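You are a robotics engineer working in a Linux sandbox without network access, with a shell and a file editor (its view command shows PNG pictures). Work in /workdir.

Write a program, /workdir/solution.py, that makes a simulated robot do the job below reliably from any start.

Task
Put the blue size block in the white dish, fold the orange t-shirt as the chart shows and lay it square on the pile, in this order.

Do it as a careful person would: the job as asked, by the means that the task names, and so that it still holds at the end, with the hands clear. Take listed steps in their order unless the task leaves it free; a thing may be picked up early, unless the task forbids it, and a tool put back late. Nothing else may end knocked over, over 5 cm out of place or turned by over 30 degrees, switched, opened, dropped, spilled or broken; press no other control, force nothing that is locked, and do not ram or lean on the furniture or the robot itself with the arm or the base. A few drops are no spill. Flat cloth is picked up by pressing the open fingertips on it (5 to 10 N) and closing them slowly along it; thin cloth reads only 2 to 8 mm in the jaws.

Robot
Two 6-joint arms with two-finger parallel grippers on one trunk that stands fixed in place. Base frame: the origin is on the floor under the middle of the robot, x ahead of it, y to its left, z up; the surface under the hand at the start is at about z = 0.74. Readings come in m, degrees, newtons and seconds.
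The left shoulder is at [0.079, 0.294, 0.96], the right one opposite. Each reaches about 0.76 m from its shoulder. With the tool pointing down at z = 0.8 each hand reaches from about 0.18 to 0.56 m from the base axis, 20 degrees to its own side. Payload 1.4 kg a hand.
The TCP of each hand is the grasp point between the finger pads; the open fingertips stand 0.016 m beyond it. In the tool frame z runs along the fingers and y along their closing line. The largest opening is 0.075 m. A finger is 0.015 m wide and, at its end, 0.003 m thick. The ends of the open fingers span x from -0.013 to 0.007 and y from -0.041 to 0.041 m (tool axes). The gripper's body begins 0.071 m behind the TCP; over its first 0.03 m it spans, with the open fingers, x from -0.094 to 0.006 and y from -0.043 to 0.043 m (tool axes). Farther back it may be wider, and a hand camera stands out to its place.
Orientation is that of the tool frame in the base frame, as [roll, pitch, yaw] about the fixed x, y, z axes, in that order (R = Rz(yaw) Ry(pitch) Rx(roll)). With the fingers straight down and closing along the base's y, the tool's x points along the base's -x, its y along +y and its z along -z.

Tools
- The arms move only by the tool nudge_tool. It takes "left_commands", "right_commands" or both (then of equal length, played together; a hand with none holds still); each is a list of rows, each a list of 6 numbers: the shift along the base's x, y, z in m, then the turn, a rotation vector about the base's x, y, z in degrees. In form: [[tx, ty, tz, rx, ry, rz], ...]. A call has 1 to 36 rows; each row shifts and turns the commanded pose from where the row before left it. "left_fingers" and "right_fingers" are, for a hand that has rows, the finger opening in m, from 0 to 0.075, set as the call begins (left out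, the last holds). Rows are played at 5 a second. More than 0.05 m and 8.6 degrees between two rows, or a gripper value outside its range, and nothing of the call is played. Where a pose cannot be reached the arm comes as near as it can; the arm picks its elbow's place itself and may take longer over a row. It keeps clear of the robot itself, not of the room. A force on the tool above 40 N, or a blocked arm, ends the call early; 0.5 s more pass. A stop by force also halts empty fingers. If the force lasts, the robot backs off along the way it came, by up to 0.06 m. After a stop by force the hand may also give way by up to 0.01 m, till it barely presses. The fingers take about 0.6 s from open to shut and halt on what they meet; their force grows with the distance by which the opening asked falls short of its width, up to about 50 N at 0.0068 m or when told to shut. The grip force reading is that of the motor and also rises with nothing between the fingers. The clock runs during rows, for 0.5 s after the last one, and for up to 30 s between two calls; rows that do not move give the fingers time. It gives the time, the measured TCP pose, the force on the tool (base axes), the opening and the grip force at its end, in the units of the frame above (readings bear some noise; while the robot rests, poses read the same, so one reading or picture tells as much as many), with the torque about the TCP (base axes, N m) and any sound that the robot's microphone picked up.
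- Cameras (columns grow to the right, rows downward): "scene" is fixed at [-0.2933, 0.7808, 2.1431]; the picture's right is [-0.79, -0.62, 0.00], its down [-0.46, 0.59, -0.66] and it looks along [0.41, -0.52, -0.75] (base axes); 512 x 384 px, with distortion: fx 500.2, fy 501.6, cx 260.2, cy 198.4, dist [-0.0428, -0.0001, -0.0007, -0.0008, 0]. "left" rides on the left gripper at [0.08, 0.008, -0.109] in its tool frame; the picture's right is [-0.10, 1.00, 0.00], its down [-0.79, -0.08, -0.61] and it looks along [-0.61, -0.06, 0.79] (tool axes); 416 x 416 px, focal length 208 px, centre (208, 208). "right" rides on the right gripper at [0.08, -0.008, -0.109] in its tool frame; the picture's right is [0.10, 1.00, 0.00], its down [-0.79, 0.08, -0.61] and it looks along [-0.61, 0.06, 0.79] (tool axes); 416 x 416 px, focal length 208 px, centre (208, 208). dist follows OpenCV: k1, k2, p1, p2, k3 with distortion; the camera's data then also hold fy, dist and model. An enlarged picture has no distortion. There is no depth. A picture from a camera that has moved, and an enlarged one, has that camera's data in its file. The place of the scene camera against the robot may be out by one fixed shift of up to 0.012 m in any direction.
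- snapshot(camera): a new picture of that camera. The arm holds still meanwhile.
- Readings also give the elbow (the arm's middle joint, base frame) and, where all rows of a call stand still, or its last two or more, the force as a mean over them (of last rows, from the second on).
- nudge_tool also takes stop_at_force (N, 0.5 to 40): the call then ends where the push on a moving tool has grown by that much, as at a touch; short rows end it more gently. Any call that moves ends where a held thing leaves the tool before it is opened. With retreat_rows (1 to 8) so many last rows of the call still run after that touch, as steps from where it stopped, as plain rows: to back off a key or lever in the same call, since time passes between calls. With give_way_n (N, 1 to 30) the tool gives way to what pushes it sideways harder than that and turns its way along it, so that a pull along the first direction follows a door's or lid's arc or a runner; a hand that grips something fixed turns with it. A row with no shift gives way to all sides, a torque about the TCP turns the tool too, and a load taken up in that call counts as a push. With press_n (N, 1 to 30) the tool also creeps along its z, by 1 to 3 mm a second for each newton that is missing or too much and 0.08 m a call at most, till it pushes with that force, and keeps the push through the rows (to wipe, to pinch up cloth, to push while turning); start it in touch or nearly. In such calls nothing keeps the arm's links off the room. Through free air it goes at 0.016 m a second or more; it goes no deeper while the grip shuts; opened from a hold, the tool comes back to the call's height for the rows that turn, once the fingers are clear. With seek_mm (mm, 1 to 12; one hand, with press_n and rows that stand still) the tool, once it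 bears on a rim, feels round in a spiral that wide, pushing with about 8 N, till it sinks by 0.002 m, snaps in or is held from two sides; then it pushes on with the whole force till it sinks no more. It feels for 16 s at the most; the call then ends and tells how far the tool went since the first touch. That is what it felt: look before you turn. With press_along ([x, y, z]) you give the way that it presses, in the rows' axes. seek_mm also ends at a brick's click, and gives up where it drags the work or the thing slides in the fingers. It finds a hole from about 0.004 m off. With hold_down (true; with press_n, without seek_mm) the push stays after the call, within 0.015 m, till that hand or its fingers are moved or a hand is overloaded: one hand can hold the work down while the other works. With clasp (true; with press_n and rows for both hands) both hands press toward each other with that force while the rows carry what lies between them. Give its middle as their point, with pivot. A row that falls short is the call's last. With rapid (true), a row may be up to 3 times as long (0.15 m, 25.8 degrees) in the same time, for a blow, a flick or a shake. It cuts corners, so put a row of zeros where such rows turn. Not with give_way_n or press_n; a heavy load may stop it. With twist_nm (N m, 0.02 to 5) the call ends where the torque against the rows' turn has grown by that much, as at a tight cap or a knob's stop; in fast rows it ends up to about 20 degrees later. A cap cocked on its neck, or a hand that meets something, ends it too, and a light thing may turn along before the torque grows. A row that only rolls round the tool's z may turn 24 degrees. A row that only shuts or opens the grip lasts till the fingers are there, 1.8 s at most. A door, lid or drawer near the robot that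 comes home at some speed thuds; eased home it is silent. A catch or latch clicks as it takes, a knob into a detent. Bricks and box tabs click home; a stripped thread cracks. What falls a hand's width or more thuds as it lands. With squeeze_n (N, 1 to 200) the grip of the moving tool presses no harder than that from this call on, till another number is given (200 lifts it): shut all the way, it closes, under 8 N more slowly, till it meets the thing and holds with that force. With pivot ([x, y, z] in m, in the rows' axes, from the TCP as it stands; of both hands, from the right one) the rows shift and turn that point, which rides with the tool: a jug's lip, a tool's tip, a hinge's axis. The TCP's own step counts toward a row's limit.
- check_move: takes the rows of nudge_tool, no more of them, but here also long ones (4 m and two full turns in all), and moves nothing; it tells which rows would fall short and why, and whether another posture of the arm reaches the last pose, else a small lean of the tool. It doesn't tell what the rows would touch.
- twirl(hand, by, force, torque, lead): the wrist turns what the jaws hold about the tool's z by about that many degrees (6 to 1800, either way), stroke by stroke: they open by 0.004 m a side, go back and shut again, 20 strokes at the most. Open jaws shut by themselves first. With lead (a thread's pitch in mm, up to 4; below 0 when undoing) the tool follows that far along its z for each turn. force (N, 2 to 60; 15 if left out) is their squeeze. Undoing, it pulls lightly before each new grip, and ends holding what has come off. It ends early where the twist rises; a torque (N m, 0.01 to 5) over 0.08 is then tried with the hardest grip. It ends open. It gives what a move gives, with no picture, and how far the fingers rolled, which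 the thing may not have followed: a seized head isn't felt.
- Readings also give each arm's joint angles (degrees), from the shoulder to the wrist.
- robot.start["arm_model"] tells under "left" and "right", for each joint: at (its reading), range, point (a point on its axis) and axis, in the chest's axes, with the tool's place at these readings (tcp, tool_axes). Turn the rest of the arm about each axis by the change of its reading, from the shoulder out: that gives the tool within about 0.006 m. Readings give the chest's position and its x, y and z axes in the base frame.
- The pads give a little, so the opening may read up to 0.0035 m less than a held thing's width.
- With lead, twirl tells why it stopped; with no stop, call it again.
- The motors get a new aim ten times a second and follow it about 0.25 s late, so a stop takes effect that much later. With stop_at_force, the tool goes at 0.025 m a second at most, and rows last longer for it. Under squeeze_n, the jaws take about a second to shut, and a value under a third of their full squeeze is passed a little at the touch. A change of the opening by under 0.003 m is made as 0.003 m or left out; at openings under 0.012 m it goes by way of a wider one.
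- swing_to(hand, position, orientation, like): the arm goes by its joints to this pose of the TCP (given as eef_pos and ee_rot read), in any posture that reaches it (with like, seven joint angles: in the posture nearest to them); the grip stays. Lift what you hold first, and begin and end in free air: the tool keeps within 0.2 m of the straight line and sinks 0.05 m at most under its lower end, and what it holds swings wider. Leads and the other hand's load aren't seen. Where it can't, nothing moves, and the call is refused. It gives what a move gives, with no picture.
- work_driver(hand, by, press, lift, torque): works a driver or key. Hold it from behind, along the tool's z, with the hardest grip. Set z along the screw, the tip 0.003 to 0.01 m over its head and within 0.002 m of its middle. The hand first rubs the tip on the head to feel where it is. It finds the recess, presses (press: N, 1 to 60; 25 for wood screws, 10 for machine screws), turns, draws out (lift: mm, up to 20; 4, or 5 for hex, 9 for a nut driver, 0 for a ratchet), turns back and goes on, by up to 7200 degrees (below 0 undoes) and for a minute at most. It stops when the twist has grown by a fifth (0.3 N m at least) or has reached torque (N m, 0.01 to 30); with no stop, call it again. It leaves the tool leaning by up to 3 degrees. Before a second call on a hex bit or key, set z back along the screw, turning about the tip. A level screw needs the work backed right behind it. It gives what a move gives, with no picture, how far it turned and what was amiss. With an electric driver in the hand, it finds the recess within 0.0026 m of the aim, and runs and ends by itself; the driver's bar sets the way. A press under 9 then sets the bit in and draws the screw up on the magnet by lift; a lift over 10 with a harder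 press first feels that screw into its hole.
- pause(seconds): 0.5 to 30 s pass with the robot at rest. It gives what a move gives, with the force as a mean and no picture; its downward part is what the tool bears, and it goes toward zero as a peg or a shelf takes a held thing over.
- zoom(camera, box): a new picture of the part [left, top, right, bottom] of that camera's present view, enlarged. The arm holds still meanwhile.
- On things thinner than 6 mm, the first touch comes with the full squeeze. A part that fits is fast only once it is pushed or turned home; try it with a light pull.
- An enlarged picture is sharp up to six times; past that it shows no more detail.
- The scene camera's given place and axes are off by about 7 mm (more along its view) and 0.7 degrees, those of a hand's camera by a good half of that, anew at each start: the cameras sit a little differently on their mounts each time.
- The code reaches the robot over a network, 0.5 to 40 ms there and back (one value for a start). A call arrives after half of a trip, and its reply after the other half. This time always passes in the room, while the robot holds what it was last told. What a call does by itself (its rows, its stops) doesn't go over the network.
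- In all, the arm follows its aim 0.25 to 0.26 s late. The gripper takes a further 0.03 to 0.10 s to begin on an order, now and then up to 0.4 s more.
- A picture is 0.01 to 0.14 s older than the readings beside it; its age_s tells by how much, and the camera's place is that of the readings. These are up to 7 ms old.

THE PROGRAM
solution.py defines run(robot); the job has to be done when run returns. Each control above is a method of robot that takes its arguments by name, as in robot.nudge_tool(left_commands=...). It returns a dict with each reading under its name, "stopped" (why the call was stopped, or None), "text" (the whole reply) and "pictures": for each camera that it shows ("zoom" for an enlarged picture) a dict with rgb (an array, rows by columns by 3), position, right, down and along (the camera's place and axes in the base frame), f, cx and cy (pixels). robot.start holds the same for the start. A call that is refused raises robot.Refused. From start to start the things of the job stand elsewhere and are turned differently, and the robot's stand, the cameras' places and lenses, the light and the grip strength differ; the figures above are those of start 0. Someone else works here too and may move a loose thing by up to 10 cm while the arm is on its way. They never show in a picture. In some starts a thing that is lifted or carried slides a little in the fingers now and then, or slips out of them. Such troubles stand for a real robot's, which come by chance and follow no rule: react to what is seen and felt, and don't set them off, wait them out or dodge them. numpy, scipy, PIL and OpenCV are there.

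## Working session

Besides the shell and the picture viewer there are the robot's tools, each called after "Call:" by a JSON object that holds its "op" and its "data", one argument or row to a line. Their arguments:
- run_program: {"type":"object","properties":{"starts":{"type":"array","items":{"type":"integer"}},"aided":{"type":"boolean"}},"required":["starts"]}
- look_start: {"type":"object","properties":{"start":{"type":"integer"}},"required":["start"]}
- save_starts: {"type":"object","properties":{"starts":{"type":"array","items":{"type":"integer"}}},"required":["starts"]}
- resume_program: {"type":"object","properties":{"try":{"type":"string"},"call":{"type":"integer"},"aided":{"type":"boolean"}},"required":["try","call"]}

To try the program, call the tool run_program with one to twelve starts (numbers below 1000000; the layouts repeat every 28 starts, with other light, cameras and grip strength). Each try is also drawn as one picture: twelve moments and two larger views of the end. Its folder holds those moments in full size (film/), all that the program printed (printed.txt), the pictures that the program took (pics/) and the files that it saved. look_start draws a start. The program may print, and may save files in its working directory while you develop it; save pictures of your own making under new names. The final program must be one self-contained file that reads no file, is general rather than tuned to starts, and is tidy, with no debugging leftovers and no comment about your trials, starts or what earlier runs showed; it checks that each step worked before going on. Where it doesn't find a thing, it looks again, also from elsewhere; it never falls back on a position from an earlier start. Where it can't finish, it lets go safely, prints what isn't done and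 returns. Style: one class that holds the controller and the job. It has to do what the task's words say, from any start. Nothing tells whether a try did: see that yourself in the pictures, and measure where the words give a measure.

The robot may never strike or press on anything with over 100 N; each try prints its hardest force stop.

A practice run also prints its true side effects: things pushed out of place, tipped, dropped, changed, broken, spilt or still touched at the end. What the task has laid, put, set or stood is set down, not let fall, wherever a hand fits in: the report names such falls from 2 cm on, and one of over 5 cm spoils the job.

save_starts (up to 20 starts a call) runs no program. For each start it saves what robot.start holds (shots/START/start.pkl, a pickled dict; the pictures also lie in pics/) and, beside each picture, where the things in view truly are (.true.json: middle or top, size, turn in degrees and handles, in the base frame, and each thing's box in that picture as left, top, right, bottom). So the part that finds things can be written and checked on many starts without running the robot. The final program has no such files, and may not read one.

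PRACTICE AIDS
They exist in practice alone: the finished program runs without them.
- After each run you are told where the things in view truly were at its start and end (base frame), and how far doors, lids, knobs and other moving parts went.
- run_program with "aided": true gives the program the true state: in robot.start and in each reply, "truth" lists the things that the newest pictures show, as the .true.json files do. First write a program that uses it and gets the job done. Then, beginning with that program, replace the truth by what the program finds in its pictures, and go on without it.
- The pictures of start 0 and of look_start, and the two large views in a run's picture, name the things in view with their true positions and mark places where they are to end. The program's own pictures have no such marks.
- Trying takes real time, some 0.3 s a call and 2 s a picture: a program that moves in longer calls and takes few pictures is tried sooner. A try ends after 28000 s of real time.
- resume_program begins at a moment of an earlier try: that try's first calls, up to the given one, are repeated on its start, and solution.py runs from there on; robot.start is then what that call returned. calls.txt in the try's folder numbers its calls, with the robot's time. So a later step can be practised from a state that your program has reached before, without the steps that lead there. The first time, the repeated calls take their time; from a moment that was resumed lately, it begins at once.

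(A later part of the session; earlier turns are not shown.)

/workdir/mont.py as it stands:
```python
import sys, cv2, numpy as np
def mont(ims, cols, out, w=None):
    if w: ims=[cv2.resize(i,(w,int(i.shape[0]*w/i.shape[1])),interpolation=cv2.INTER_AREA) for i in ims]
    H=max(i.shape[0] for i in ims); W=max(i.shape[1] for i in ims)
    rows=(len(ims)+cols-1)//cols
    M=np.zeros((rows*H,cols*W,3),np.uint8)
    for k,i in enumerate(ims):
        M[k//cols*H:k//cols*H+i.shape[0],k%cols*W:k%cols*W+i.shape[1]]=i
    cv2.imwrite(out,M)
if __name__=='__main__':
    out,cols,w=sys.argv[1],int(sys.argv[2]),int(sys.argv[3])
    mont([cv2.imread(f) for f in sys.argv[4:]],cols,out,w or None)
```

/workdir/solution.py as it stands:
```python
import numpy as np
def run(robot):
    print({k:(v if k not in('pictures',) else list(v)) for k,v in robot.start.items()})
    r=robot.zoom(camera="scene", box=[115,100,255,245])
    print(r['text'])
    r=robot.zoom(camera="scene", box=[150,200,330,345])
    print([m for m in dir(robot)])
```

View /workdir/v/a.png

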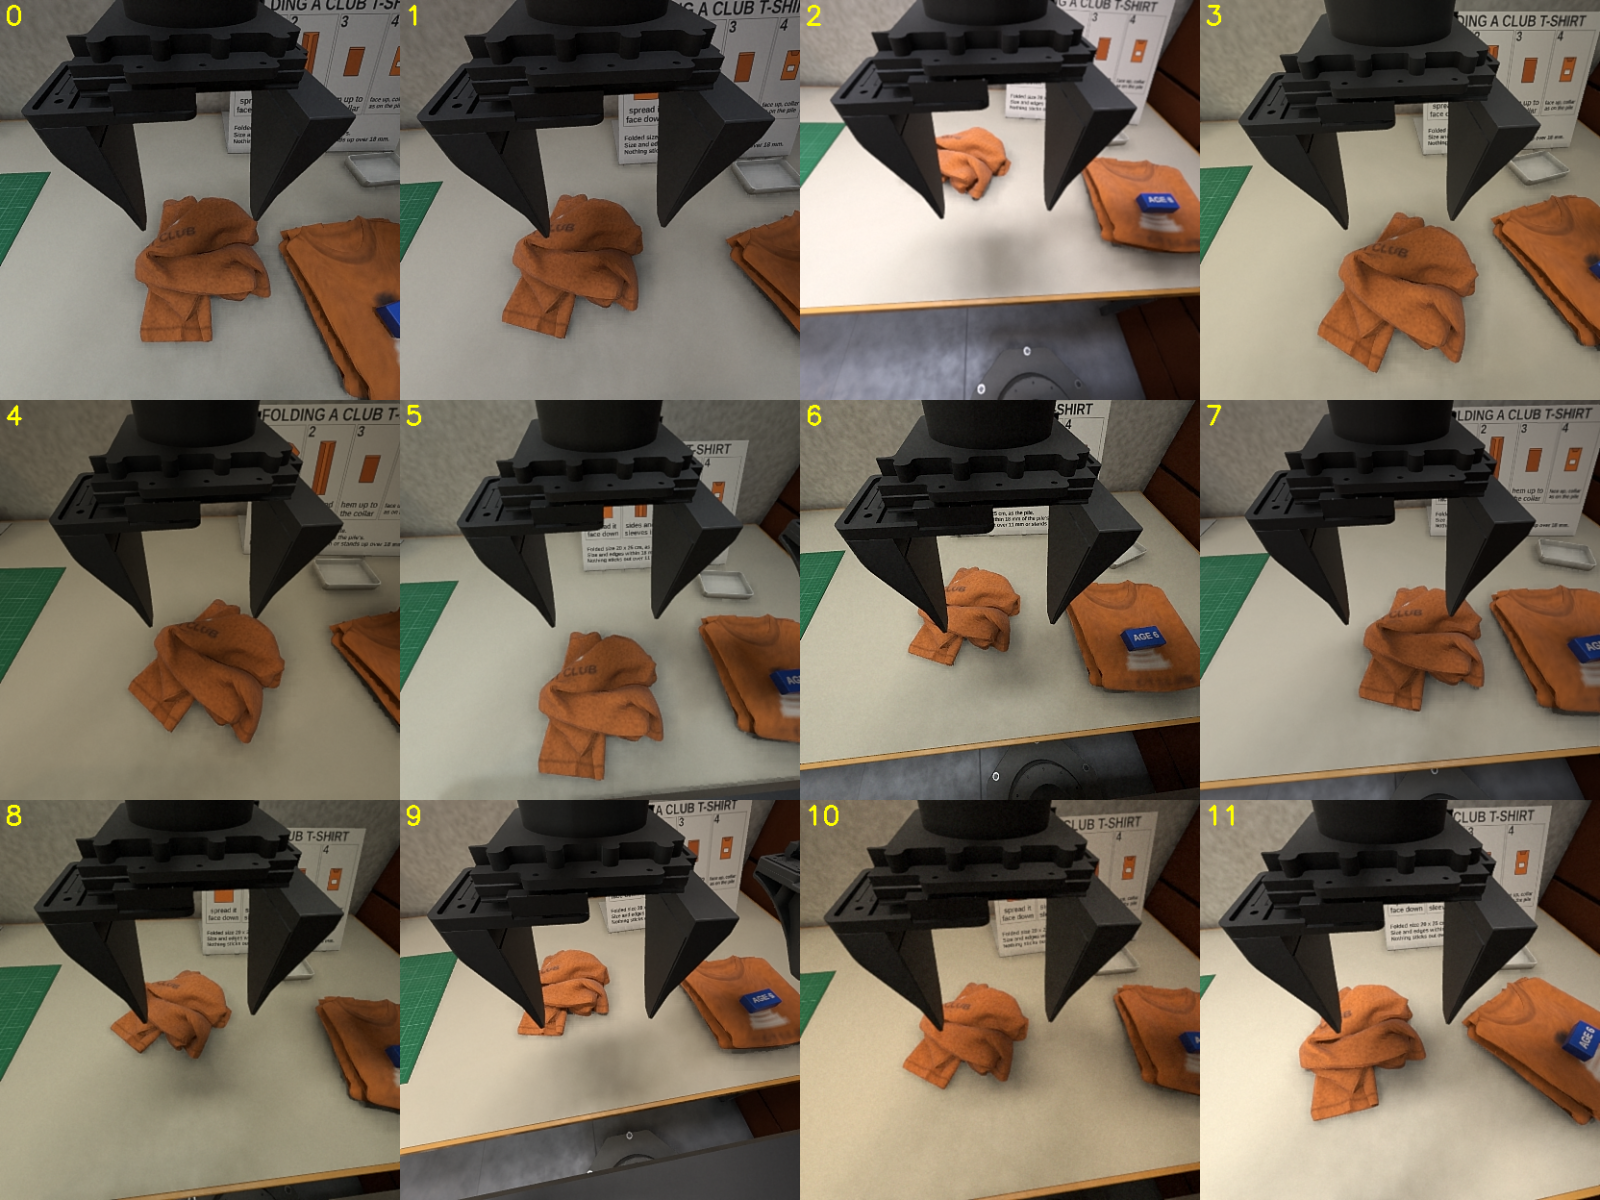

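View /workdir/v/b.png

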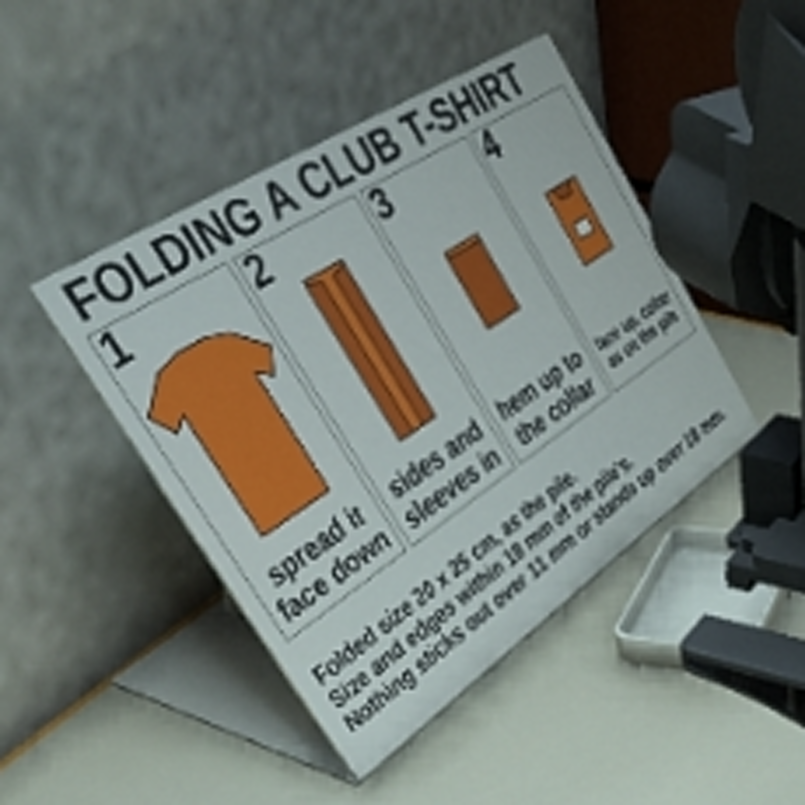

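```bash
cd /workdir
cat > kin.py <<'EOF'
import numpy as np, pickle
from scipy.spatial.transform import Rotation as Rot
def rotv(a,t):
    a=np.asarray(a,float);K=np.array([[0,-a[2],a[1]],[a[2],0,-a[0]],[-a[1],a[0],0]])
    return np.eye(3)+np.sin(t)*K+(1-np.cos(t))*K@K
class Arm:
    def __init__(s,m,chest=(0,0,0.96)):
        s.idx=[0,1,3,4,5,6]
        s.at=np.radians(np.array(m['at'])[s.idx]); s.rng=np.radians(np.array(m['range'])[s.idx])
        s.pt=np.array(m['point'])[s.idx]+chest; s.ax=np.array(m['axis'])[s.idx]; s.ax/=np.linalg.norm(s.ax,axis=1)[:,None]
        s.tcp=np.array(m['tcp'])+chest; s.R0=Rot.from_matrix(np.array(m['tool_axes']).T).as_matrix()
    def fk(s,q,full=False):
        R=np.eye(3);t=np.zeros(3);P=[];A=[]
        for i in range(6):
            P.append(R@s.pt[i]+t);A.append(R@s.ax[i])
            Ri=rotv(s.ax[i],q[i]-s.at[i]); t=R@(s.pt[i]-Ri@s.pt[i])+t; R=R@Ri
        p=R@s.tcp+t
        return (p,R@s.R0,np.array(P),np.array(A)) if full else (p,R@s.R0)
    def ik(s,p,R,q=None,n=60):
        q=s.at.copy() if q is None else q.copy()
        for _ in range(n):
            p0,R0,P,A=s.fk(q,True)
            e=np.r_[p-p0,0.2*Rot.from_matrix(R@R0.T).as_rotvec()]
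            if np.linalg.norm(e)<2e-4: break
            J=np.r_[np.cross(A,p0-P).T,0.2*A.T]
            d=J.T@np.linalg.solve(J@J.T+2e-4*np.eye(6),e)
            q=np.clip(q+d*min(1,0.4/np.abs(d).max()),s.rng[:,0],s.rng[:,1])
        return q,np.linalg.norm(e)
D=np.diag([-1.,1,-1])
def ori(yaw=0,tilt=0,tdir=None):
    tdir=yaw if tdir is None else tdir
    a=np.radians(tdir)
    return rotv([np.sin(a),-np.cos(a),0],np.radians(tilt))@rotv([0,0,1],np.radians(yaw))@D
if __name__=='__main__':
    d=pickle.load(open('shots/0/start.pkl','rb'))
    A=Arm(d['arm_model']['left'])
    for z in (0.75,0.85,0.95,1.05,1.15,1.25,1.35,1.45):
        row=[]
        for tilt in (-20,0,15,30,45,60,75,90):
            ok=[r for r in np.arange(0.05,0.85,0.02) if A.ik(np.array([0.06+r,0.3,z]),ori(0,tilt))[1]<1e-3]
            row.append(f"{tilt}:{min(ok):.2f}-{max(ok):.2f}" if ok else f"{tilt}:-")
        print(z,*row)
EOF
python3 kin.py
```

```text
0.75 -20:0.05-0.39 0:0.07-0.49 15:0.13-0.55 30:0.19-0.61 45:0.25-0.67 60:0.33-0.71 75:0.47-0.73 90:0.59-0.75
0.85 -20:0.05-0.37 0:0.05-0.47 15:0.05-0.53 30:0.07-0.59 45:0.15-0.65 60:0.29-0.71 75:0.35-0.75 90:0.53-0.77
0.95 -20:0.05-0.25 0:0.05-0.41 15:0.05-0.49 30:0.05-0.57 45:0.07-0.63 60:0.17-0.69 75:0.23-0.73 90:0.35-0.77
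1.05 -20:- 0:- 15:0.13-0.41 30:0.09-0.49 45:0.05-0.57 60:0.05-0.65 75:0.15-0.71 90:0.23-0.75
1.15 -20:- 0:- 15:- 30:0.21-0.35 45:0.11-0.49 60:0.05-0.57 75:0.05-0.65 90:0.11-0.71
1.25 -20:- 0:- 15:- 30:- 45:- 60:0.13-0.45 75:0.05-0.57 90:0.05-0.65
1.35 -20:- 0:- 15:- 30:- 45:- 60:- 75:0.17-0.39 90:0.05-0.53
1.45 -20:- 0:- 15:- 30:- 45:- 60:- 75:- 90:-
```

```bash
cd /workdir; cat > cam.py <<'EOF'
import numpy as np, cv2
def axes(p): return np.array([p['right'],p['down'],p['along']],float)
def project(p,X):
    Y=(np.asarray(X,float)-np.array(p['position']))@axes(p).T
    x=Y[...,0]/Y[...,2];y=Y[...,1]/Y[...,2]
    if p.get('dist') is not None:
        k1,k2,p1,p2,k3=p['dist'];r=x*x+y*y;g=1+k1*r+k2*r*r+k3*r**3
        x,y=x*g+2*p1*x*y+p2*(r+2*x*x),y*g+p1*(r+2*y*y)+2*p2*x*y
    return np.stack([p['f']*x+p['cx'],p.get('fy',p['f'])*y+p['cy']],-1)
def rays(p,uv):
    uv=np.asarray(uv,float).reshape(-1,2)
    K=np.array([[p['f'],0,p['cx']],[0,p.get('fy',p['f']),p['cy']],[0,0,1]])
    n=cv2.undistortPoints(uv[:,None],K,np.array(p.get('dist') or [0]*5,float))[:,0]
    return np.c_[n,np.ones(len(n))]@axes(p)
def unproject(p,uv,z):
    d=rays(p,uv);o=np.array(p['position']);return o+d*((z-o[2])/d[:,2])[:,None]
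def topdown(p,z=0.742,x=(0.05,0.85),y=(-0.45,0.75),res=0.002,img=None):
    xs=np.arange(x[1],x[0],-res);ys=np.arange(y[1],y[0],-res)
    X=np.stack(np.broadcast_arrays(xs[:,None],ys[None,:],z),-1)
    uv=project(p,X).astype(np.float32)
    uv[((X-np.array(p['position']))@axes(p)[2])<0.02]=-9
    return cv2.remap(p['rgb'] if img is None else img,uv[...,0],uv[...,1],cv2.INTER_LINEAR)
EOF
python3 - <<'EOF'
import pickle,cv2,json,numpy as np
from cam import *
for s in range(20):
    d=pickle.load(open(f'shots/{s}/start.pkl','rb'))
    out=[]
    for c in ('scene','left','right'):
        p=d['pictures'][c]
        ts=[t for t in json.load(open(f'shots/{s}/pics/000_{c}.true.json'))['things'] if t['name']=='blue size block']
        if not ts: out.append(c+' -');continue
        im=p['rgb'].astype(int);m=((im[...,2]>im[...,0]+30)&(im[...,2]>im[...,1]+20)).astype(np.uint8)
        if m.sum()<30: out.append(c+' ?');continue
        ys,xs=np.nonzero(m);uv=[(xs.min()+xs.max())/2+.5,(ys.min()+ys.max())/2+.5]
        if xs.min()<2 or xs.max()>m.shape[1]-3: out.append(c+' edge');continue
        b=ts[0]['box'];
        X=unproject(p,uv,0.791)[0];e=X-ts[0]['centre']
        out.append(f"{c} {np.round(e[:2]*1000)} px{np.round(uv-project(p,ts[0]['centre']))} box{np.round(np.array(uv)-[(b[0]+b[2])/2,(b[1]+b[3])/2])}")
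    print(s,*out)
EOF
```

```text
Traceback (most recent call last):
  File "<stdin>", line 15, in <module>
  File "/workdir/cam.py", line 16, in unproject
    d=rays(p,uv);o=np.array(p['position']);return o+d*((z-o[2])/d[:,2])[:,None]
  File "/workdir/cam.py", line 13, in rays
    n=cv2.undistortPoints(uv[:,None],K,np.array(p.get('dist') or [0]*5,float))[:,0]
                                                ^^^^^^^^^^^^^^^^^^^^^^
ValueError: The truth value of an array with more than one element is ambiguous. Use a.any() or a.all()
```

```bash
cd /workdir; sed -i "s/np.array(p.get('dist') or \[0\]\*5,float)/np.array(p.get('dist',[0]*5),float)/" cam.py
python3 - <<'EOF'
import pickle,cv2,json,numpy as np
from cam import *
for s in range(20):
    d=pickle.load(open(f'shots/{s}/start.pkl','rb'))
    out=[]
    for c in ('scene','left','right'):
        p=d['pictures'][c]
        ts=[t for t in json.load(open(f'shots/{s}/pics/000_{c}.true.json'))['things'] if t['name']=='blue size block']
        if not ts: out.append(c+' -');continue
        im=p['rgb'].astype(int);m=((im[...,2]>im[...,0]+30)&(im[...,2]>im[...,1]+20)).astype(np.uint8)
        if m.sum()<30: out.append(c+' ?');continue
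        ys,xs=np.nonzero(m);uv=[(xs.min()+xs.max())/2+.5,(ys.min()+ys.max())/2+.5]
        if xs.min()<2 or xs.max()>m.shape[1]-3: out.append(c+' edge');continue
        b=ts[0]['box'];
        X=unproject(p,uv,0.791)[0];e=X-ts[0]['centre']
        out.append(f"{c} {np.round(e[:2]*1000)} px{np.round(uv-project(p,ts[0]['centre']))} box{np.round(np.array(uv)-[(b[0]+b[2])/2,(b[1]+b[3])/2])}")
    print(s,*out)
EOF
```

```text
0 scene [-23.  38.] px[-1. 11.] box[0. 0.] left edge right [ 6. 17.] px[12.  7.] box[0. 0.]
1 scene [  83. -298.] px[ 18. -60.] box[ 26. -54.] left ? right [-4.  6.] px[ 4. -2.] box[-0.  1.]
2 scene [ 2. 19.] px[-3.  6.] box[-2. -0.] left [-7. 10.] px[ 3. -3.] box[0. 2.] right [-6.  9.] px[ 5. -3.] box[-0.  2.]
3 scene [11. -1.] px[-3. -1.] box[-0. -1.] left edge right [ 7. -4.] px[-4.  5.] box[0. 1.]
4 scene [  5. -42.] px[ -0. -11.] box[ 0. -0.] left ? right [ -4. -12.] px[-11.  -5.] box[-0.  0.]
5 scene [-6.  5.] px[3. 2.] box[0. 0.] left edge right [ -8. -19.] px[-15.  -8.] box[-0.  2.]
6 scene [2. 3.] px[-1.  1.] box[ 0. -1.] left [ 12. -20.] px[-7.  7.] box[-2.  2.] right [ 2. -1.] px[-0.  1.] box[-1.  2.]
7 scene [-13.  13.] px[5. 6.] box[0. 0.] left edge right [-21. -21.] px[-13. -14.] box[0. 1.]
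8 scene [-12.   3.] px[5. 2.] box[ 0. -1.] left edge right [1. 9.] px[7. 1.] box[0. 0.]
9 scene [ 52. 658.] px[-114.   81.] box[-108.   86.] left [ 30. -26.] px[-3. 13.] box[-0.  0.] right [3. 5.] px[3. 2.] box[-1.  2.]
10 scene [ 5. 28.] px[-7.  3.] box[ 0. -1.] left edge right [-12.  25.] px[15. -6.] box[-1.  1.]
11 scene [-11.  -8.] px[ 4. -0.] box[ 0. -1.] left edge right [12.  8.] px[5. 7.] box[0. 2.]
12 scene [20.  8.] px[-6. -1.] box[ 0. -0.] left edge right [-6. 10.] px[ 8. -5.] box[0. 0.]
13 scene [-7. 15.] px[2. 4.] box[ 0. -0.] left [-10.  31.] px[17. -9.] box[-2.  1.] right [14.  2.] px[ 1. 11.] box[-0.  0.]
14 scene [  6. -18.] px[-0. -6.] box[0. 0.] left ? right [7. 9.] px[6. 6.] box[0. 1.]
15 scene [ -3. -19.] px[ 5. -4.] box[-0. -1.] left [  1. -12.] px[-6.  1.] box[-1.  2.] right [ 1. 11.] px[8. 1.] box[0. 1.]
16 scene [-12. -10.] px[-3.  8.] box[ 0. -1.] left edge right [-12.   3.] px[ 2. -8.] box[0. 2.]
17 scene [ -6. -12.] px[ 4. -2.] box[0. 0.] left [  1. -26.] px[-15.   2.] box[-1.  2.] right [-3.  4.] px[ 3. -2.] box[0. 1.]
18 scene [-8. 20.] px[-0.  8.] box[-0. -2.] left [-14.  17.] px[ 6. -7.] box[-0.  2.] right [28. 18.] px[ 7. 12.] box[0. 1.]
19 scene [-0. -9.] px[3. 4.] box[0. 0.] left edge right [-1.  4.] px[ 3. -0.] box[-1.  2.]
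```

```bash
cd /workdir; mkdir -p dev; cat > dev/base.py <<'EOF'
import time, pickle, os
import numpy as np, cv2
from scipy.spatial.transform import Rotation as Rot
np.set_printoptions(precision=3,suppress=True,linewidth=200)
def rotv(a,t):
    a=np.asarray(a,float);K=np.array([[0,-a[2],a[1]],[a[2],0,-a[0]],[-a[1],a[0],0]])
    return np.eye(3)+np.sin(t)*K+(1-np.cos(t))*K@K
D=np.diag([-1.,1,-1])
def ori(yaw=0,tilt=0,tdir=None):
    tdir=yaw if tdir is None else tdir
    a=np.radians(tdir)
    return rotv([np.sin(a),-np.cos(a),0],np.radians(tilt))@rotv([0,0,1],np.radians(yaw))@D
H=('left','right')
class B:
    def __init__(s,robot):
        s.robot=robot; s.r=robot.start; s.log=[]
        s.cmd={h:s.pose(h) for h in H}
        s.t0=time.time()
    def pose(s,h):
        return np.array(s.r[h+'_eef_pos']),Rot.from_euler('xyz',s.r[h+'_ee_rot'],degrees=True).as_matrix()
    def rows(s,h,way,n):
        p,R=s.cmd[h];out=[]
        for (p1,R1),k in zip(way,n):
            p1=np.array(p1,float)
            w=np.degrees(Rot.from_matrix(R1@R.T).as_rotvec())
            out+=[list(map(float,np.r_[(p1-p)/k,w/k]))]*k
            p,R=p1,R1
        s.cmd[h]=(p,R)
        return out
    def go(s,left=None,right=None,v=0.2,w=40,hold=0,say=True,**kw):
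        ways={h:(x if isinstance(x,list) else [x]) for h,x in (('left',left),('right',right)) if x is not None}
        n=[]
        for i in range(len(next(iter(ways.values())))):
            k=1
            for h,way in ways.items():
                p,R=way[i-1] if i else s.cmd[h]
                k=max(k,np.linalg.norm(np.array(way[i][0])-p)/(v/5),np.degrees(Rot.from_matrix(way[i][1]@R.T).magnitude())/(w/5))
            n.append(int(np.ceil(k-1e-6)))
        rows={h:s.rows(h,way,n)+[[0.]*6]*hold for h,way in ways.items()}
        N=sum(n)+hold
        for i in range(0,N,36):
            s.r=s.robot.nudge_tool(**{h+'_commands':r[i:i+36] for h,r in rows.items()},**kw)
            if s.r['stopped']: break
        if say: s.say(*ways)
        return s.r
    def say(s,*hs):
        for h in hs:
            p,R=s.pose(h)
            print(f"t{s.r['time']:.1f} rt{time.time()-s.t0:.0f} {h} p{p} e{(p-s.cmd[h][0])*1000} er{np.degrees(Rot.from_matrix(R@s.cmd[h][1].T).as_rotvec()).round(1)} F{s.r[h+'_wrist_force']} gap{s.r[h+'_finger_gap']} g{s.r[h+'_grip_force']} {s.r['stopped'] or ''} {list(s.r.get('pictures',{}))}")
    def still(s,hs,n=3,**kw):
        return s.go(**{h:s.cmd[h] for h in hs},hold=n-1,**kw)
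    def snap(s,c,tag=''):
        r=s.robot.snapshot(camera=c)
        s.log.append(dict(cam=c,tag=tag,pic=r['pictures'][c],truth=r.get('truth'),r={k:v for k,v in s.r.items() if k not in('pictures','truth','text','arm_model')}))
        t=s.shirt(r)
        if t: print('   ',c,tag,'shirt',t['own_corners'],t['neck'],t['lies_open'],t['top_z'])
        return r
    def shirt(s,r):
        for t in r.get('truth') or []:
            if t['name']=='orange t-shirt': return t
    def save(s):
        pickle.dump(s.log,open('log.pkl','wb'))
EOF
cat > dev/e1.py <<'EOF'
def run(robot):
    b=B(robot)
    t=b.shirt(robot.start)
    c=np.array(t['centre']);S=np.array(t['own_corners'][3]);print(t)
    r=b.go(left=([0.25,0.3,1.0],ori(0,0)),right=([0.25,-0.25,1.0],ori(0,0)))
    print(r['text'])
    b.snap('left');b.snap('scene')
    u=(c-S)[:2];u/=np.linalg.norm(u)
    g=S[:2]+0.03*u
    R=ori(0,0)
    b.go(left=([*g,0.80],R),left_fingers=0.05)
    b.snap('left')
    b.go(left=([*g,0.765],R),v=0.05)
    r=b.still(['left'],8,press_n=6);print(r['text'])
    r=b.still(['left'],8,press_n=6,left_fingers=0.0);print(r['text'])
    b.snap('left')
    b.go(left=([*g,0.95],R))
    b.snap('left');b.snap('scene')
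    b.go(left=([0.45,0.2,1.35],ori(-15,80)),right=([0.2,-0.2,1.1],ori(50,60)))
    b.snap('right');b.snap('scene')
    b.still(['left'],10)
    b.snap('right');b.snap('scene')
    b.save()
EOF
cat dev/base.py dev/e1.py > solution.py
```

```text
(no output)
```

Call:
{"op": "run_program", "data": {
  "starts": [6],
  "aided": true
}}

```text
start 6: the program ran to its end; ended at 17 s after 18 calls; force stops 0; side effects: club tee is still touched; picture: runs/003_start6/film.png
truly, at the start (base frame, m): blue size block middle [0.356, -0.117, 0.791], turned -87.0 degrees; white dish top [0.623, -0.213, 0.744], turned -68.0 degrees; orange t-shirt middle [0.477, 0.188, 0.762], its own corners (two of the hem, then the upper outer ends) [[0.43, 0.191, 0.746], [0.449, 0.196, 0.741], [0.511, 0.116, 0.741], [0.404, 0.317, 0.743]], the middle of its top edge [0.558, 0.226, 0.742], 21% lying open; folded orange t-shirt middle [0.39, -0.121, 0.771], turned -92.0 degrees; folded orange t-shirt middle [0.399, -0.12, 0.75], turned -95.0 degrees
truly, at the end (base frame, m): blue size block middle [0.356, -0.117, 0.791], turned -87.0 degrees; white dish top [0.623, -0.213, 0.744], turned -68.0 degrees; orange t-shirt middle [0.482, 0.195, 1.017], its own corners (two of the hem, then the upper outer ends) [[0.47, 0.274, 0.924], [0.46, 0.145, 0.761], [0.566, 0.207, 0.827], [0.466, 0.201, 1.282]], the middle of its top edge [0.46, 0.245, 1.075], 12% lying open; folded orange t-shirt middle [0.39, -0.121, 0.771], turned -92.0 degrees; folded orange t-shirt middle [0.399, -0.12, 0.75], turned -95.0 degrees
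01, 0.9599]
chest axes: [[1.0, 0.0, 0.0001], [0.0, 1.0, 0.0], [-0.0001, 0.0, 1.0]]
t9.9 rt62 left p[0.422 0.289 0.756] e[ 3.525 -1.691 -8.9  ] er[-0.5 -0.7 -0. ] F[-1.0, 0.2, 8.5] gap0.0027 g49.9  []
time: 9.9
left_eef_pos: [0.4223, 0.2892, 0.7561]
left_ee_rot: [-179.5, 0.7, -180.0]
left_wrist_force: [-1.0, 0.2, 8.5]
left_mean force: [-1.57, -0.16, 8.55]
left_wrist_torque: [-0.06, -0.02, 0.0]
left_finger_gap: 0.0027
left_grip_force: 49.9
left_joint angles: [1.3, 44.0, 0.0, 97.1, 38.2, 89.6, 1.3]
left_elbow: [0.2631, 0.295, 1.15]
right_eef_pos: [0.2494, -0.2499, 1.0]
right_ee_rot: [-179.6, -0.1, 180.0]
right_wrist_force: [0.2, 0.4, 0.4]
right_mean force: [0.94, 0.3, 0.48]
right_wrist_torque: [-0.02, 0.04, -0.01]
right_finger_gap: 0.075
right_grip_force: 0.0
right_joint angles: [12.3, -6.9, 0.0, 106.6, 80.6, 90.3, 12.4]
right_elbow: [0.048, -0.3019, 1.2221]
left joints allow a turn about the tool's z of: [120.0, -120.0]
chest position: [-0.0003, 0.0, 0.9599]
chest axes: [[1.0, 0.0, 0.0001], [0.0, 1.0, 0.0001], [-0.0001, -0.0001, 1.0]]
    left  shirt [[0.428, 0.2, 0.745], [0.447, 0.203, 0.741], [0.511, 0.116, 0.741], [0.406, 0.291, 0.743]] [0.559, 0.229, 0.742] 0.21 0.806
t11.5 rt77 left p[0.417 0.29  0.921] e[ -2.075  -0.491 -28.6  ] er[-0.4  0.3  0. ] F[-8.4, -0.1, -1.7] gap0.0027 g49.7  []
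    left  shirt [[0.426, 0.201, 0.746], [0.447, 0.204, 0.741], [0.511, 0.116, 0.741], [0.401, 0.291, 0.905]] [0.555, 0.242, 0.741] 0.2 0.92
    scene  shirt [[0.426, 0.201, 0.746], [0.447, 0.204, 0.741], [0.511, 0.116, 0.741], [0.401, 0.291, 0.906]] [0.555, 0.242, 0.741] 0.2 0.92
t14.3 rt98 left p[0.449 0.201 1.318] e[ -1.3   1.3 -31.8] er[0.2 2.  0.3] F[-3.5, 1.4, -8.7] gap0.0027 g49.3  []
t14.3 rt98 right p[ 0.2   -0.2    1.099] e[-0.1 -0.1 -1.4] er[-0.1  0.4  0. ] F[-0.7, 1.4, -3.2] gap0.075 g0.0  []
    right  shirt [[0.467, 0.274, 0.923], [0.436, 0.151, 0.761], [0.589, 0.21, 0.832], [0.466, 0.201, 1.282]] [0.467, 0.243, 1.074] 0.13 1.312
    scene  shirt [[0.466, 0.271, 0.923], [0.438, 0.146, 0.761], [0.589, 0.209, 0.832], [0.466, 0.201, 1.282]] [0.466, 0.241, 1.074] 0.13 1.312
t16.9 rt113 left p[0.449 0.201 1.319] e[ -1.4   1.2 -31.4] er[0.1 1.9 0.2] F[-1.4, 0.5, -2.9] gap0.0027 g49.4  []
    right  shirt [[0.47, 0.274, 0.924], [0.46, 0.146, 0.761], [0.566, 0.207, 0.827], [0.466, 0.201, 1.282]] [0.46, 0.245, 1.075] 0.12 1.312
    scene  shirt [[0.47, 0.274, 0.924], [0.46, 0.145, 0.761], [0.566, 0.207, 0.827], [0.466, 0.201, 1.282]] [0.46, 0.245, 1.075] 0.12 1.312
```

```bash
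cd /workdir; d=$(ls -d runs/* | tail -1); ls $d $d/pics; cat $d/printed.txt; cat $d/calls.txt | cut -c1-150
```

```text
runs/003_start6:
calls.txt
film
film.png
log.pkl
pics
printed.txt
solution.py

runs/003_start6/pics:
000_left.json
000_left.png
000_right.json
000_right.png
000_scene.json
000_scene.png
002_left.json
002_left.png
003_scene.json
003_scene.png
005_left.json
005_left.png
010_left.json
010_left.png
012_left.json
012_left.png
013_scene.json
013_scene.png
015_right.json
015_right.png
016_scene.json
016_scene.png
018_right.json
018_right.png
019_scene.json
019_scene.png
{'name': 'orange t-shirt', 'centre': [0.477, 0.188, 0.762], 'corners': [[0.37, 0.131, 0.755], [0.504, 0.078, 0.747], [0.607, 0.22, 0.742], [0.392, 0.317, 0.744]], 'top_z': 0.807, 'own_corners': [[0.43, 0.191, 0.746], [0.449, 0.196, 0.741], [0.511, 0.116, 0.741], [0.404, 0.317, 0.743]], 'lies_open': 0.21, 'neck': [0.558, 0.226, 0.742]}
t1.6 rt2 left p[0.252 0.3   1.001] e[2.2 0.5 0.8] er[0.1 0.4 0.2] F[2.3, -1.6, 1.8] gap0.075 g0.1  []
t1.6 rt2 right p[ 0.25 -0.25  1.  ] e[-0.2  0.   0. ] er[-0.3 -0.   0. ] F[3.5, 3.1, 2.5] gap0.075 g0.1  []
time: 1.6
left_eef_pos: [0.2522, 0.3005, 1.0008]
left_ee_rot: [179.9, -0.4, -179.8]
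left_wrist_force: [2.3, -1.6, 1.8]
left_wrist_torque: [0.03, 0.09, 0.05]
left_finger_gap: 0.075
left_grip_force: 0.1
left_joint angles: [-0.1, -7.4, 0.0, 106.8, 81.0, 90.1, 0.1]
left_elbow: [0.0462, 0.2999, 1.2219]
right_eef_pos: [0.2498, -0.25, 1.0]
right_ee_rot: [-179.7, 0.0, -180.0]
right_wrist_force: [3.5, 3.1, 2.5]
right_wrist_torque: [-0.02, 0.04, -0.07]
right_finger_gap: 0.075
right_grip_force: 0.1
right_joint angles: [12.3, -6.9, 0.0, 106.6, 80.5, 90.3, 12.3]
right_elbow: [0.0479, -0.3031, 1.222]
left joints allow a turn about the tool's z of: [130.0, -130.0]
right joints allow a turn about the tool's z of: [110.0, -140.0]
chest position: [-0.0002, 0.0001, 0.9599]
chest axes: [[1.0, 0.0, 0.0], [0.0, 1.0, 0.0], [0.0, 0.0, 1.0]]
    left  shirt [[0.43, 0.191, 0.746], [0.449, 0.196, 0.741], [0.511, 0.116, 0.741], [0.404, 0.317, 0.743]] [0.558, 0.226, 0.742] 0.21 0.807
    scene  shirt [[0.43, 0.191, 0.746], [0.449, 0.196, 0.741], [0.511, 0.116, 0.741], [0.404, 0.317, 0.743]] [0.558, 0.226, 0.742] 0.21 0.807
t3.5 rt5 left p[0.419 0.293 0.8  ] e[ 0.525  2.109 -0.1  ] er[ 0.2 -0.1  0. ] F[-7.5, -0.2, 1.7] gap0.0501 g0.1  []
    left  shirt [[0.43, 0.191, 0.746], [0.449, 0.196, 0.741], [0.511, 0.116, 0.741], [0.404, 0.317, 0.743]] [0.558, 0.226, 0.742] 0.21 0.807
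t4.9 rt12 left p[0.421 0.292 0.768] e[2.025 1.309 3.2  ] er[ 0.2 -0.2  0. ] F[-0.3, -0.4, 0.6] gap0.0501 g0.0  []
t7.0 rt31 left p[0.422 0.292 0.759] e[ 3.525  0.909 -6.4  ] er[ 0.1 -0.6  0. ] F[-1.9, 0.7, 5.6] gap0.0501 g0.1  []
time: 7.0
left_eef_pos: [0.4223, 0.2918, 0.7586]
left_ee_rot: [179.9, 0.6, 180.0]
left_wrist_force: [-1.9, 0.7, 5.6]
left_mean force: [-1.74, 0.1, 5.34]
left_wrist_torque: [-0.06, 0.02, 0.04]
left_finger_gap: 0.0501
left_grip_force: 0.1
left_joint angles: [1.2, 43.7, 0.0, 97.0, 38.7, 90.1, 1.2]
left_elbow: [0.2619, 0.2961, 1.1509]
right_eef_pos: [0.2495, -0.2499, 1.0]
right_ee_rot: [-179.6, -0.1, 180.0]
right_wrist_force: [0.8, -0.1, 0.0]
right_mean force: [0.66, 0.41, 0.57]
right_wrist_torque: [-0.05, 0.03, -0.03]
right_finger_gap: 0.075
right_grip_force: 0.1
right_joint angles: [12.3, -6.9, 0.0, 106.6, 80.6, 90.3, 12.4]
right_elbow: [0.048, -0.3019, 1.2221]
left joints allow a turn about the tool's z of: [120.0, -120.0]
chest position: [-0.0003, 0.0001, 0.9599]
chest axes: [[1.0, 0.0, 0.0001], [0.0, 1.0, 0.0], [-0.0001, 0.0, 1.0]]
t9.9 rt62 left p[0.422 0.289 0.756] e[ 3.525 -1.691 -8.9  ] er[-0.5 -0.7 -0. ] F[-1.0, 0.2, 8.5] gap0.0027 g49.9  []
time: 9.9
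left_eef_pos: [0.4223, 0.2892, 0.7561]
left_ee_rot: [-179.5, 0.7, -180.0]
left_wrist_force: [-1.0, 0.2, 8.5]
left_mean force: [-1.57, -0.16, 8.55]
left_wrist_torque: [-0.06, -0.02, 0.0]
left_finger_gap: 0.0027
left_grip_force: 49.9
left_joint angles: [1.3, 44.0, 0.0, 97.1, 38.2, 89.6, 1.3]
left_elbow: [0.2631, 0.295, 1.15]
right_eef_pos: [0.2494, -0.2499, 1.0]
right_ee_rot: [-179.6, -0.1, 180.0]
right_wrist_force: [0.2, 0.4, 0.4]
right_mean force: [0.94, 0.3, 0.48]
right_wrist_torque: [-0.02, 0.04, -0.01]
right_finger_gap: 0.075
right_grip_force: 0.0
right_joint angles: [12.3, -6.9, 0.0, 106.6, 80.6, 90.3, 12.4]
right_elbow: [0.048, -0.3019, 1.2221]
left joints allow a turn about the tool's z of: [120.0, -120.0]
chest position: [-0.0003, 0.0, 0.9599]
chest axes: [[1.0, 0.0, 0.0001], [0.0, 1.0, 0.0001], [-0.0001, -0.0001, 1.0]]
    left  shirt [[0.428, 0.2, 0.745], [0.447, 0.203, 0.741], [0.511, 0.116, 0.741], [0.406, 0.291, 0.743]] [0.559, 0.229, 0.742] 0.21 0.806
t11.5 rt77 left p[0.417 0.29  0.921] e[ -2.075  -0.491 -28.6  ] er[-0.4  0.3  0. ] F[-8.4, -0.1, -1.7] gap0.0027 g49.7  []
    left  shirt [[0.426, 0.201, 0.746], [0.447, 0.204, 0.741], [0.511, 0.116, 0.741], [0.401, 0.291, 0.905]] [0.555, 0.242, 0.741] 0.2 0.92
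    scene  shirt [[0.426, 0.201, 0.746], [0.447, 0.204, 0.741], [0.511, 0.116, 0.741], [0.401, 0.291, 0.906]] [0.555, 0.242, 0.741] 0.2 0.92
t14.3 rt98 left p[0.449 0.201 1.318] e[ -1.3   1.3 -31.8] er[0.2 2.  0.3] F[-3.5, 1.4, -8.7] gap0.0027 g49.3  []
t14.3 rt98 right p[ 0.2   -0.2    1.099] e[-0.1 -0.1 -1.4] er[-0.1  0.4  0. ] F[-0.7, 1.4, -3.2] gap0.075 g0.0  []
    right  shirt [[0.467, 0.274, 0.923], [0.436, 0.151, 0.761], [0.589, 0.21, 0.832], [0.466, 0.201, 1.282]] [0.467, 0.243, 1.074] 0.13 1.312
    scene  shirt [[0.466, 0.271, 0.923], [0.438, 0.146, 0.761], [0.589, 0.209, 0.832], [0.466, 0.201, 1.282]] [0.466, 0.241, 1.074] 0.13 1.312
t16.9 rt113 left p[0.449 0.201 1.319] e[ -1.4   1.2 -31.4] er[0.1 1.9 0.2] F[-1.4, 0.5, -2.9] gap0.0027 g49.4  []
    right  shirt [[0.47, 0.274, 0.924], [0.46, 0.146, 0.761], [0.566, 0.207, 0.827], [0.466, 0.201, 1.282]] [0.46, 0.245, 1.075] 0.12 1.312
    scene  shirt [[0.47, 0.274, 0.924], [0.46, 0.145, 0.761], [0.566, 0.207, 0.827], [0.466, 0.201, 1.282]] [0.46, 0.245, 1.075] 0.12 1.312
1 1.6 s nudge_tool
2 1.6 s snapshot
3 1.6 s snapshot
4 3.5 s nudge_tool
5 3.5 s snapshot
6 4.9 s nudge_tool
7 7.0 s nudge_tool
8 9.9 s nudge_tool
9 9.9 s snapshot
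10 11.5 s nudge_tool
11 11.6 s snapshot
12 11.6 s snapshot
13 14.3 s nudge_tool
14 14.3 s snapshot
15 14.3 s snapshot
16 16.9 s nudge_tool
17 16.9 s snapshot
18 16.9 s snapshot
```

```bash
cd /workdir; d=runs/003_start6/pics; python3 mont.py v/a.png 4 0 $d/005_left.png $d/010_left.png $d/012_left.png $d/013_scene.png $d/015_right.png $d/016_scene.png $d/018_right.png $d/019_scene.png
```

```text
(no output)
```

View /workdir/v/a.png

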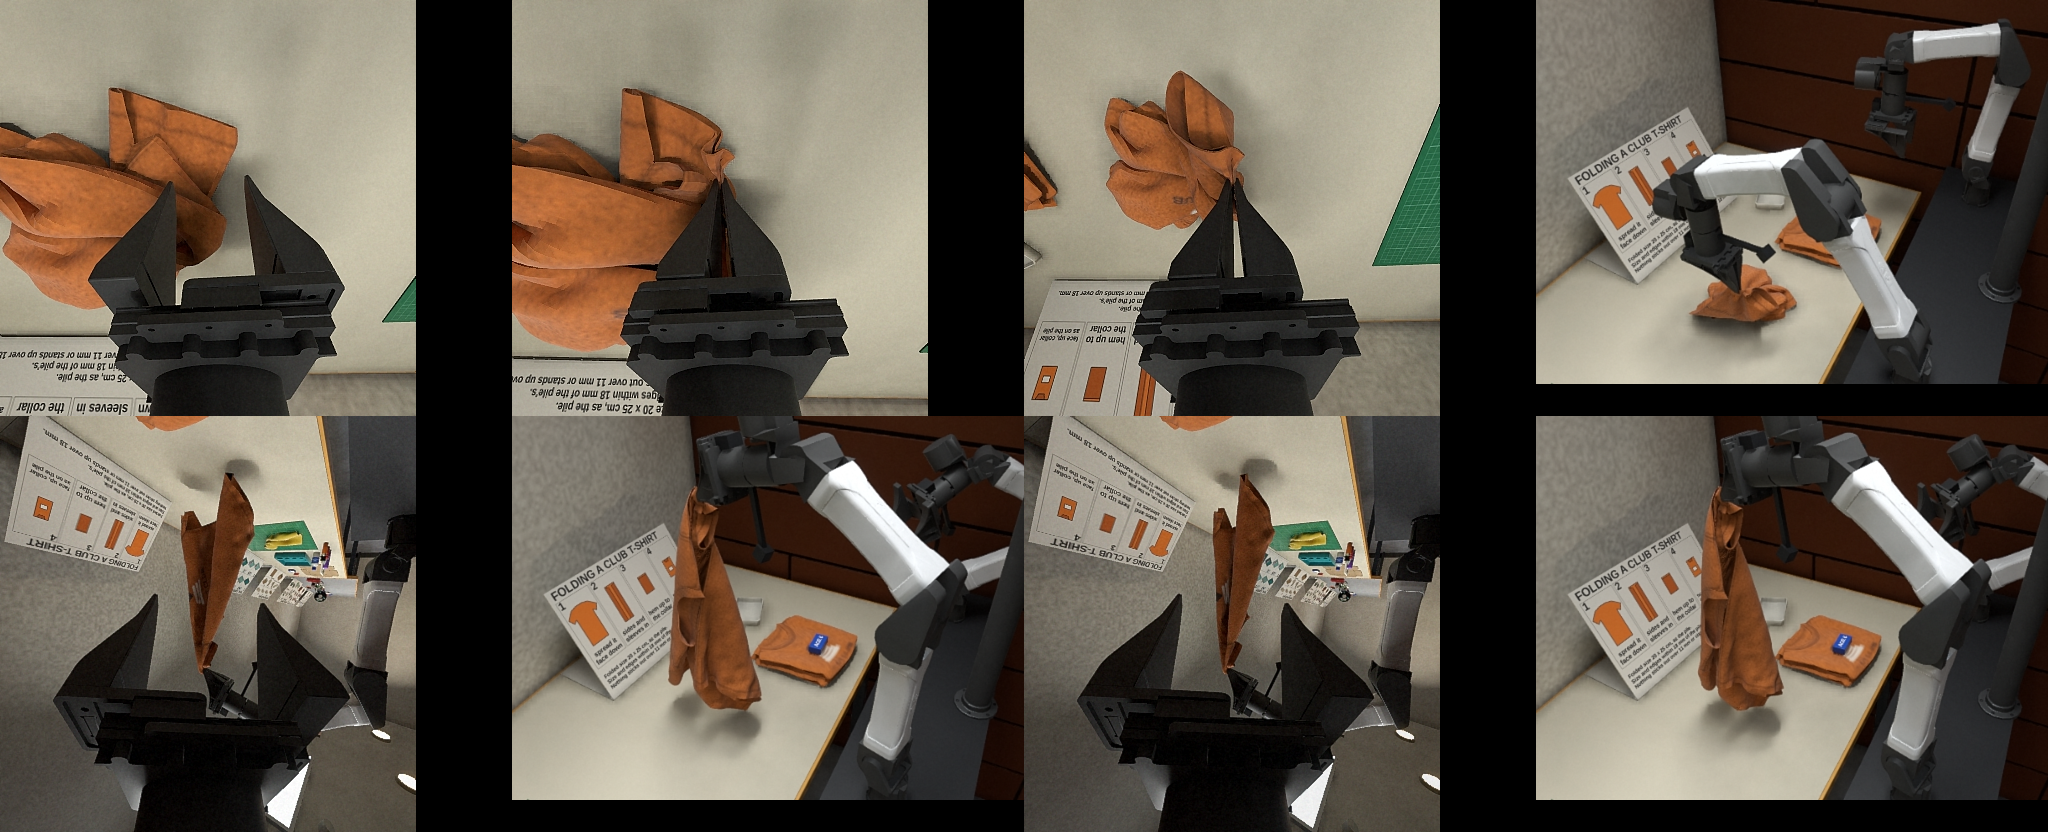

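```bash
cd /workdir; which gcc cc g++ clang tcc rustc go as ld; python3 -c "import numba" ; pip list 2>/dev/null | head -30
cat >> dev/base.py <<'EOF'
SIDE={'left':1,'right':-1}
LIM=np.array([[-148,173],[-88,118],[2,175],[-88,88],[2,178],[-118,118.]])
def ik(h,p,R):
    s=SIDE[h]
    W=np.asarray(p)-0.1664*R[:,2]-0.0438*R[:,0]-[0.06,0.3*s,0.96]
    az=np.arctan2(W[1],W[0]);er=np.array([np.cos(az),np.sin(az),0]);et=np.array([-er[1],er[0],0])
    z=R[:,2];pitch=np.arctan2(z@er,z[2])%(2*np.pi)
    r=W@er-0.02-0.074*np.sin(pitch);zz=W[2]-0.074*np.cos(pitch)
    d=np.hypot(r,zz);a,b=0.264,0.2522
    if d>a+b-0.006 or d<0.08: return None
    e=np.arccos((d*d-a*a-b*b)/(2*a*b))
    q2=np.arctan2(r,zz)-np.arctan2(b*np.sin(e),a+b*np.cos(e));q4=e+np.radians(13.76)
    x0=np.cos(pitch)*er-np.sin(pitch)*np.array([0,0,1])
    roll=np.arctan2(np.cross(x0,R[:,0])@z,x0@R[:,0])
    return np.degrees([-s*az,q2,q4,pitch-q2-q4,np.pi/2+s*np.arcsin(z@et),-s*roll])
def ok(h,p,R,m=3):
    q=ik(h,p,R)
    return q is not None and bool(np.all(q>LIM[:,0]+m)&np.all(q<LIM[:,1]-m))
def azim(h,p): return np.degrees(np.arctan2(p[1]-0.3*SIDE[h],p[0]-0.06))
def auto(h,p,yaw=None,lo=0,extra=3):
    az=azim(h,p);yaw=az if yaw is None else yaw
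    for t in np.arange(lo,100,2.):
        if ok(h,p,ori(yaw,t,az)): return np.array(p,float),ori(yaw,t+(extra if t>lo else 0),az)
    print('unreachable',h,p,yaw)
    return np.array(p,float),ori(yaw,70,az)
def line(h,a,b,n,yaw=None,lo=0):
    return [auto(h,np.array(a)+(np.array(b)-np.array(a))*k/n,yaw,lo) for k in range(1,n+1)]
EOF
python3 - <<'EOF'
exec(open('dev/base.py').read())
import kin
d=pickle.load(open('shots/0/start.pkl','rb'))
rng=np.random.default_rng(0)
for h in H:
    A=kin.Arm(d['arm_model'][h])
    for i in range(3):
        q=A.at+rng.uniform(-.5,.5,6);p,R=A.fk(q);print(np.degrees(q),ik(h,p,R))
EOF
```

```text
[ 24.487   1.04   64.03   47.709 108.089  40.389] [ 24.5     1.009  64.096  47.675 108.098  40.397]
[ 22.75   27.379  92.83  100.338 108.237 -11.751] [ 22.735  27.373  92.807 100.362 108.24  -11.759]
[ 37.118 -12.494 103.488  56.826 110.949  19.116] [ 37.118 -12.518 103.511  56.828 110.945  19.12 ]
[21.004 13.8   58.155 54.913 99.976 40.783] [21.014 13.77  58.201 54.907 99.993 40.791]
[ 39.091  11.565 113.668 103.99  100.831  40.971] [ 39.107  11.546 113.665 104.024 100.82   40.983]
[43.277 11.866 64.273 89.13  91.653 21.478] [43.278 11.845 64.282 89.15  91.659 21.482]which: no gcc in (/usr/local/sbin:/usr/local/bin:/usr/sbin:/usr/bin:/sbin:/bin)
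which: no cc in (/usr/local/sbin:/usr/local/bin:/usr/sbin:/usr/bin:/sbin:/bin)
which: no g++ in (/usr/local/sbin:/usr/local/bin:/usr/sbin:/usr/bin:/sbin:/bin)
which: no clang in (/usr/local/sbin:/usr/local/bin:/usr/sbin:/usr/bin:/sbin:/bin)
which: no tcc in (/usr/local/sbin:/usr/local/bin:/usr/sbin:/usr/bin:/sbin:/bin)
which: no rustc in (/usr/local/sbin:/usr/local/bin:/usr/sbin:/usr/bin:/sbin:/bin)
which: no go in (/usr/local/sbin:/usr/local/bin:/usr/sbin:/usr/bin:/sbin:/bin)
which: no as in (/usr/local/sbin:/usr/local/bin:/usr/sbin:/usr/bin:/sbin:/bin)
which: no ld in (/usr/local/sbin:/usr/local/bin:/usr/sbin:/usr/bin:/sbin:/bin)
Traceback (most recent call last):
  File "<string>", line 1, in <module>
    import numba
ModuleNotFoundError: No module named 'numba'
```

```bash
cd /workdir; cat >> dev/base.py <<'EOF'
def pinch(b,open_=0.05,depth=0.015,**hs):
    """hs: hand -> (xy, yaw, lo)"""
    tg={h:auto(h,[*v[0],0.756],v[1],v[2] if len(v)>2 else 0) for h,v in hs.items()}
    up={h:auto(h,[*v[0],0.83],v[1],v[2] if len(v)>2 else 0) for h,v in hs.items()}
    b.go(**up,**{h+'_fingers':open_ for h in hs},say=False)
    b.go(**{h:[(p+[0,0,0.015],R),(p-[0,0,depth],R)] for h,(p,R) in tg.items()},v=0.08)
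    b.still(list(hs),4,**{h+'_fingers':0.0 for h in hs})
def corners(b,r=None):
    t=b.shirt(r or b.last);return np.array(t['own_corners']+[t['neck']]),np.array(t['centre'])
def inward(p,c,d):
    u=(np.array(c)-p)[:2];u/=np.linalg.norm(u);return p[:2]+d*u
EOF
sed -i 's/        t=s.shirt(r)$/        t=s.shirt(r)\n        if t: s.last=r/' dev/base.py
cat > dev/e2.py <<'EOF'
def run(robot):
    b=B(robot)
    P,c=corners(b,robot.start)
    for L,Rr in [(([0.25,0.2,1.02],0,0),([0.25,-0.2,1.02],0,0)),
                 (([0.25,0.3,1.10],0,0),([0.25,-0.3,1.10],10,0)),
                 (([0.40,0.25,1.0],-25,0),([0.40,-0.25,1.0],0,0)),
                 (([0.35,0.40,1.0],-70,0),([0.3,-0.1,1.0],60,0)),
                 (([0.25,0.45,1.05],20,0),([0.2,-0.0,1.05],80,0)),
                 (([0.45,0.45,0.9],0,0),([0.45,-0.15,0.92],0,0)),
                 (([0.30,0.12,0.95],-60,0),([0.3,-0.3,0.95],45,0)),
                 (([0.30,0.3,0.9],45,0),([0.25,-0.15,0.9],-30,0))]:
        b.go(left=auto('left',*L),right=auto('right',*Rr),say=False)
        b.snap('left','cal');b.snap('right','cal')
    b.snap('scene','cal')
    b.go(right=auto('right',[0.25,-0.25,1.0],30))
    pinch(b,left=(inward(P[3],c,0.025),0))
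    p=b.cmd['left'][0]
    b.go(left=line('left',p,[0.42,0.2,1.35],6),v=0.25,w=43,hold=3)
    b.snap('scene','hang')
    b.go(left=line('left',[0.42,0.2,1.35],[0.42,0.14,1.28],2)+line('left',[0.42,0.14,1.28],[0.40,0.52,0.92],6),v=0.25,w=43)
    b.go(right=auto('right',[0.3,0.0,1.0],45),say=False)
    b.snap('right','tip');b.snap('scene')
    P,c=corners(b);pl=b.pose('left')[0]
    k=np.argmax(np.linalg.norm(P[:4]-pl,axis=1));print('tip',k)
    pinch(b,right=(inward(P[k],pl,0.02),None))
    pr=b.cmd['right'][0]
    b.go(left=line('left',pl,[0.5,0.55,1.15],5),right=line('right',pr,[0.5,0.03,1.15],5),v=0.25,w=43,hold=3)
    b.snap('scene','diag')
    b.go(left=line('left',[0.5,0.55,1.15],[0.56,0.57,1.05],2)+line('left',[0.56,0.57,1.05],[0.27,0.6,0.78],5),right=line('right',[0.5,0.03,1.15],[0.56,0.05,1.05],2)+line('right',[0.56,0.05,1.05],[0.27,0.08,0.78],5),v=0.25,w=43)
    b.go(left=auto('left',[0.25,0.55,0.9]),right=auto('right',[0.25,0.05,0.9]),left_fingers=0.075,right_fingers=0.075)
    b.go(left=auto('left',[0.25,0.33,1.08],0),right=auto('right',[0.25,-0.1,1.05],45))
    b.snap('left','laid');b.snap('right');b.snap('scene')
    b.save()
EOF
cat dev/base.py dev/e2.py > solution.py
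```

```text
(no output)
```

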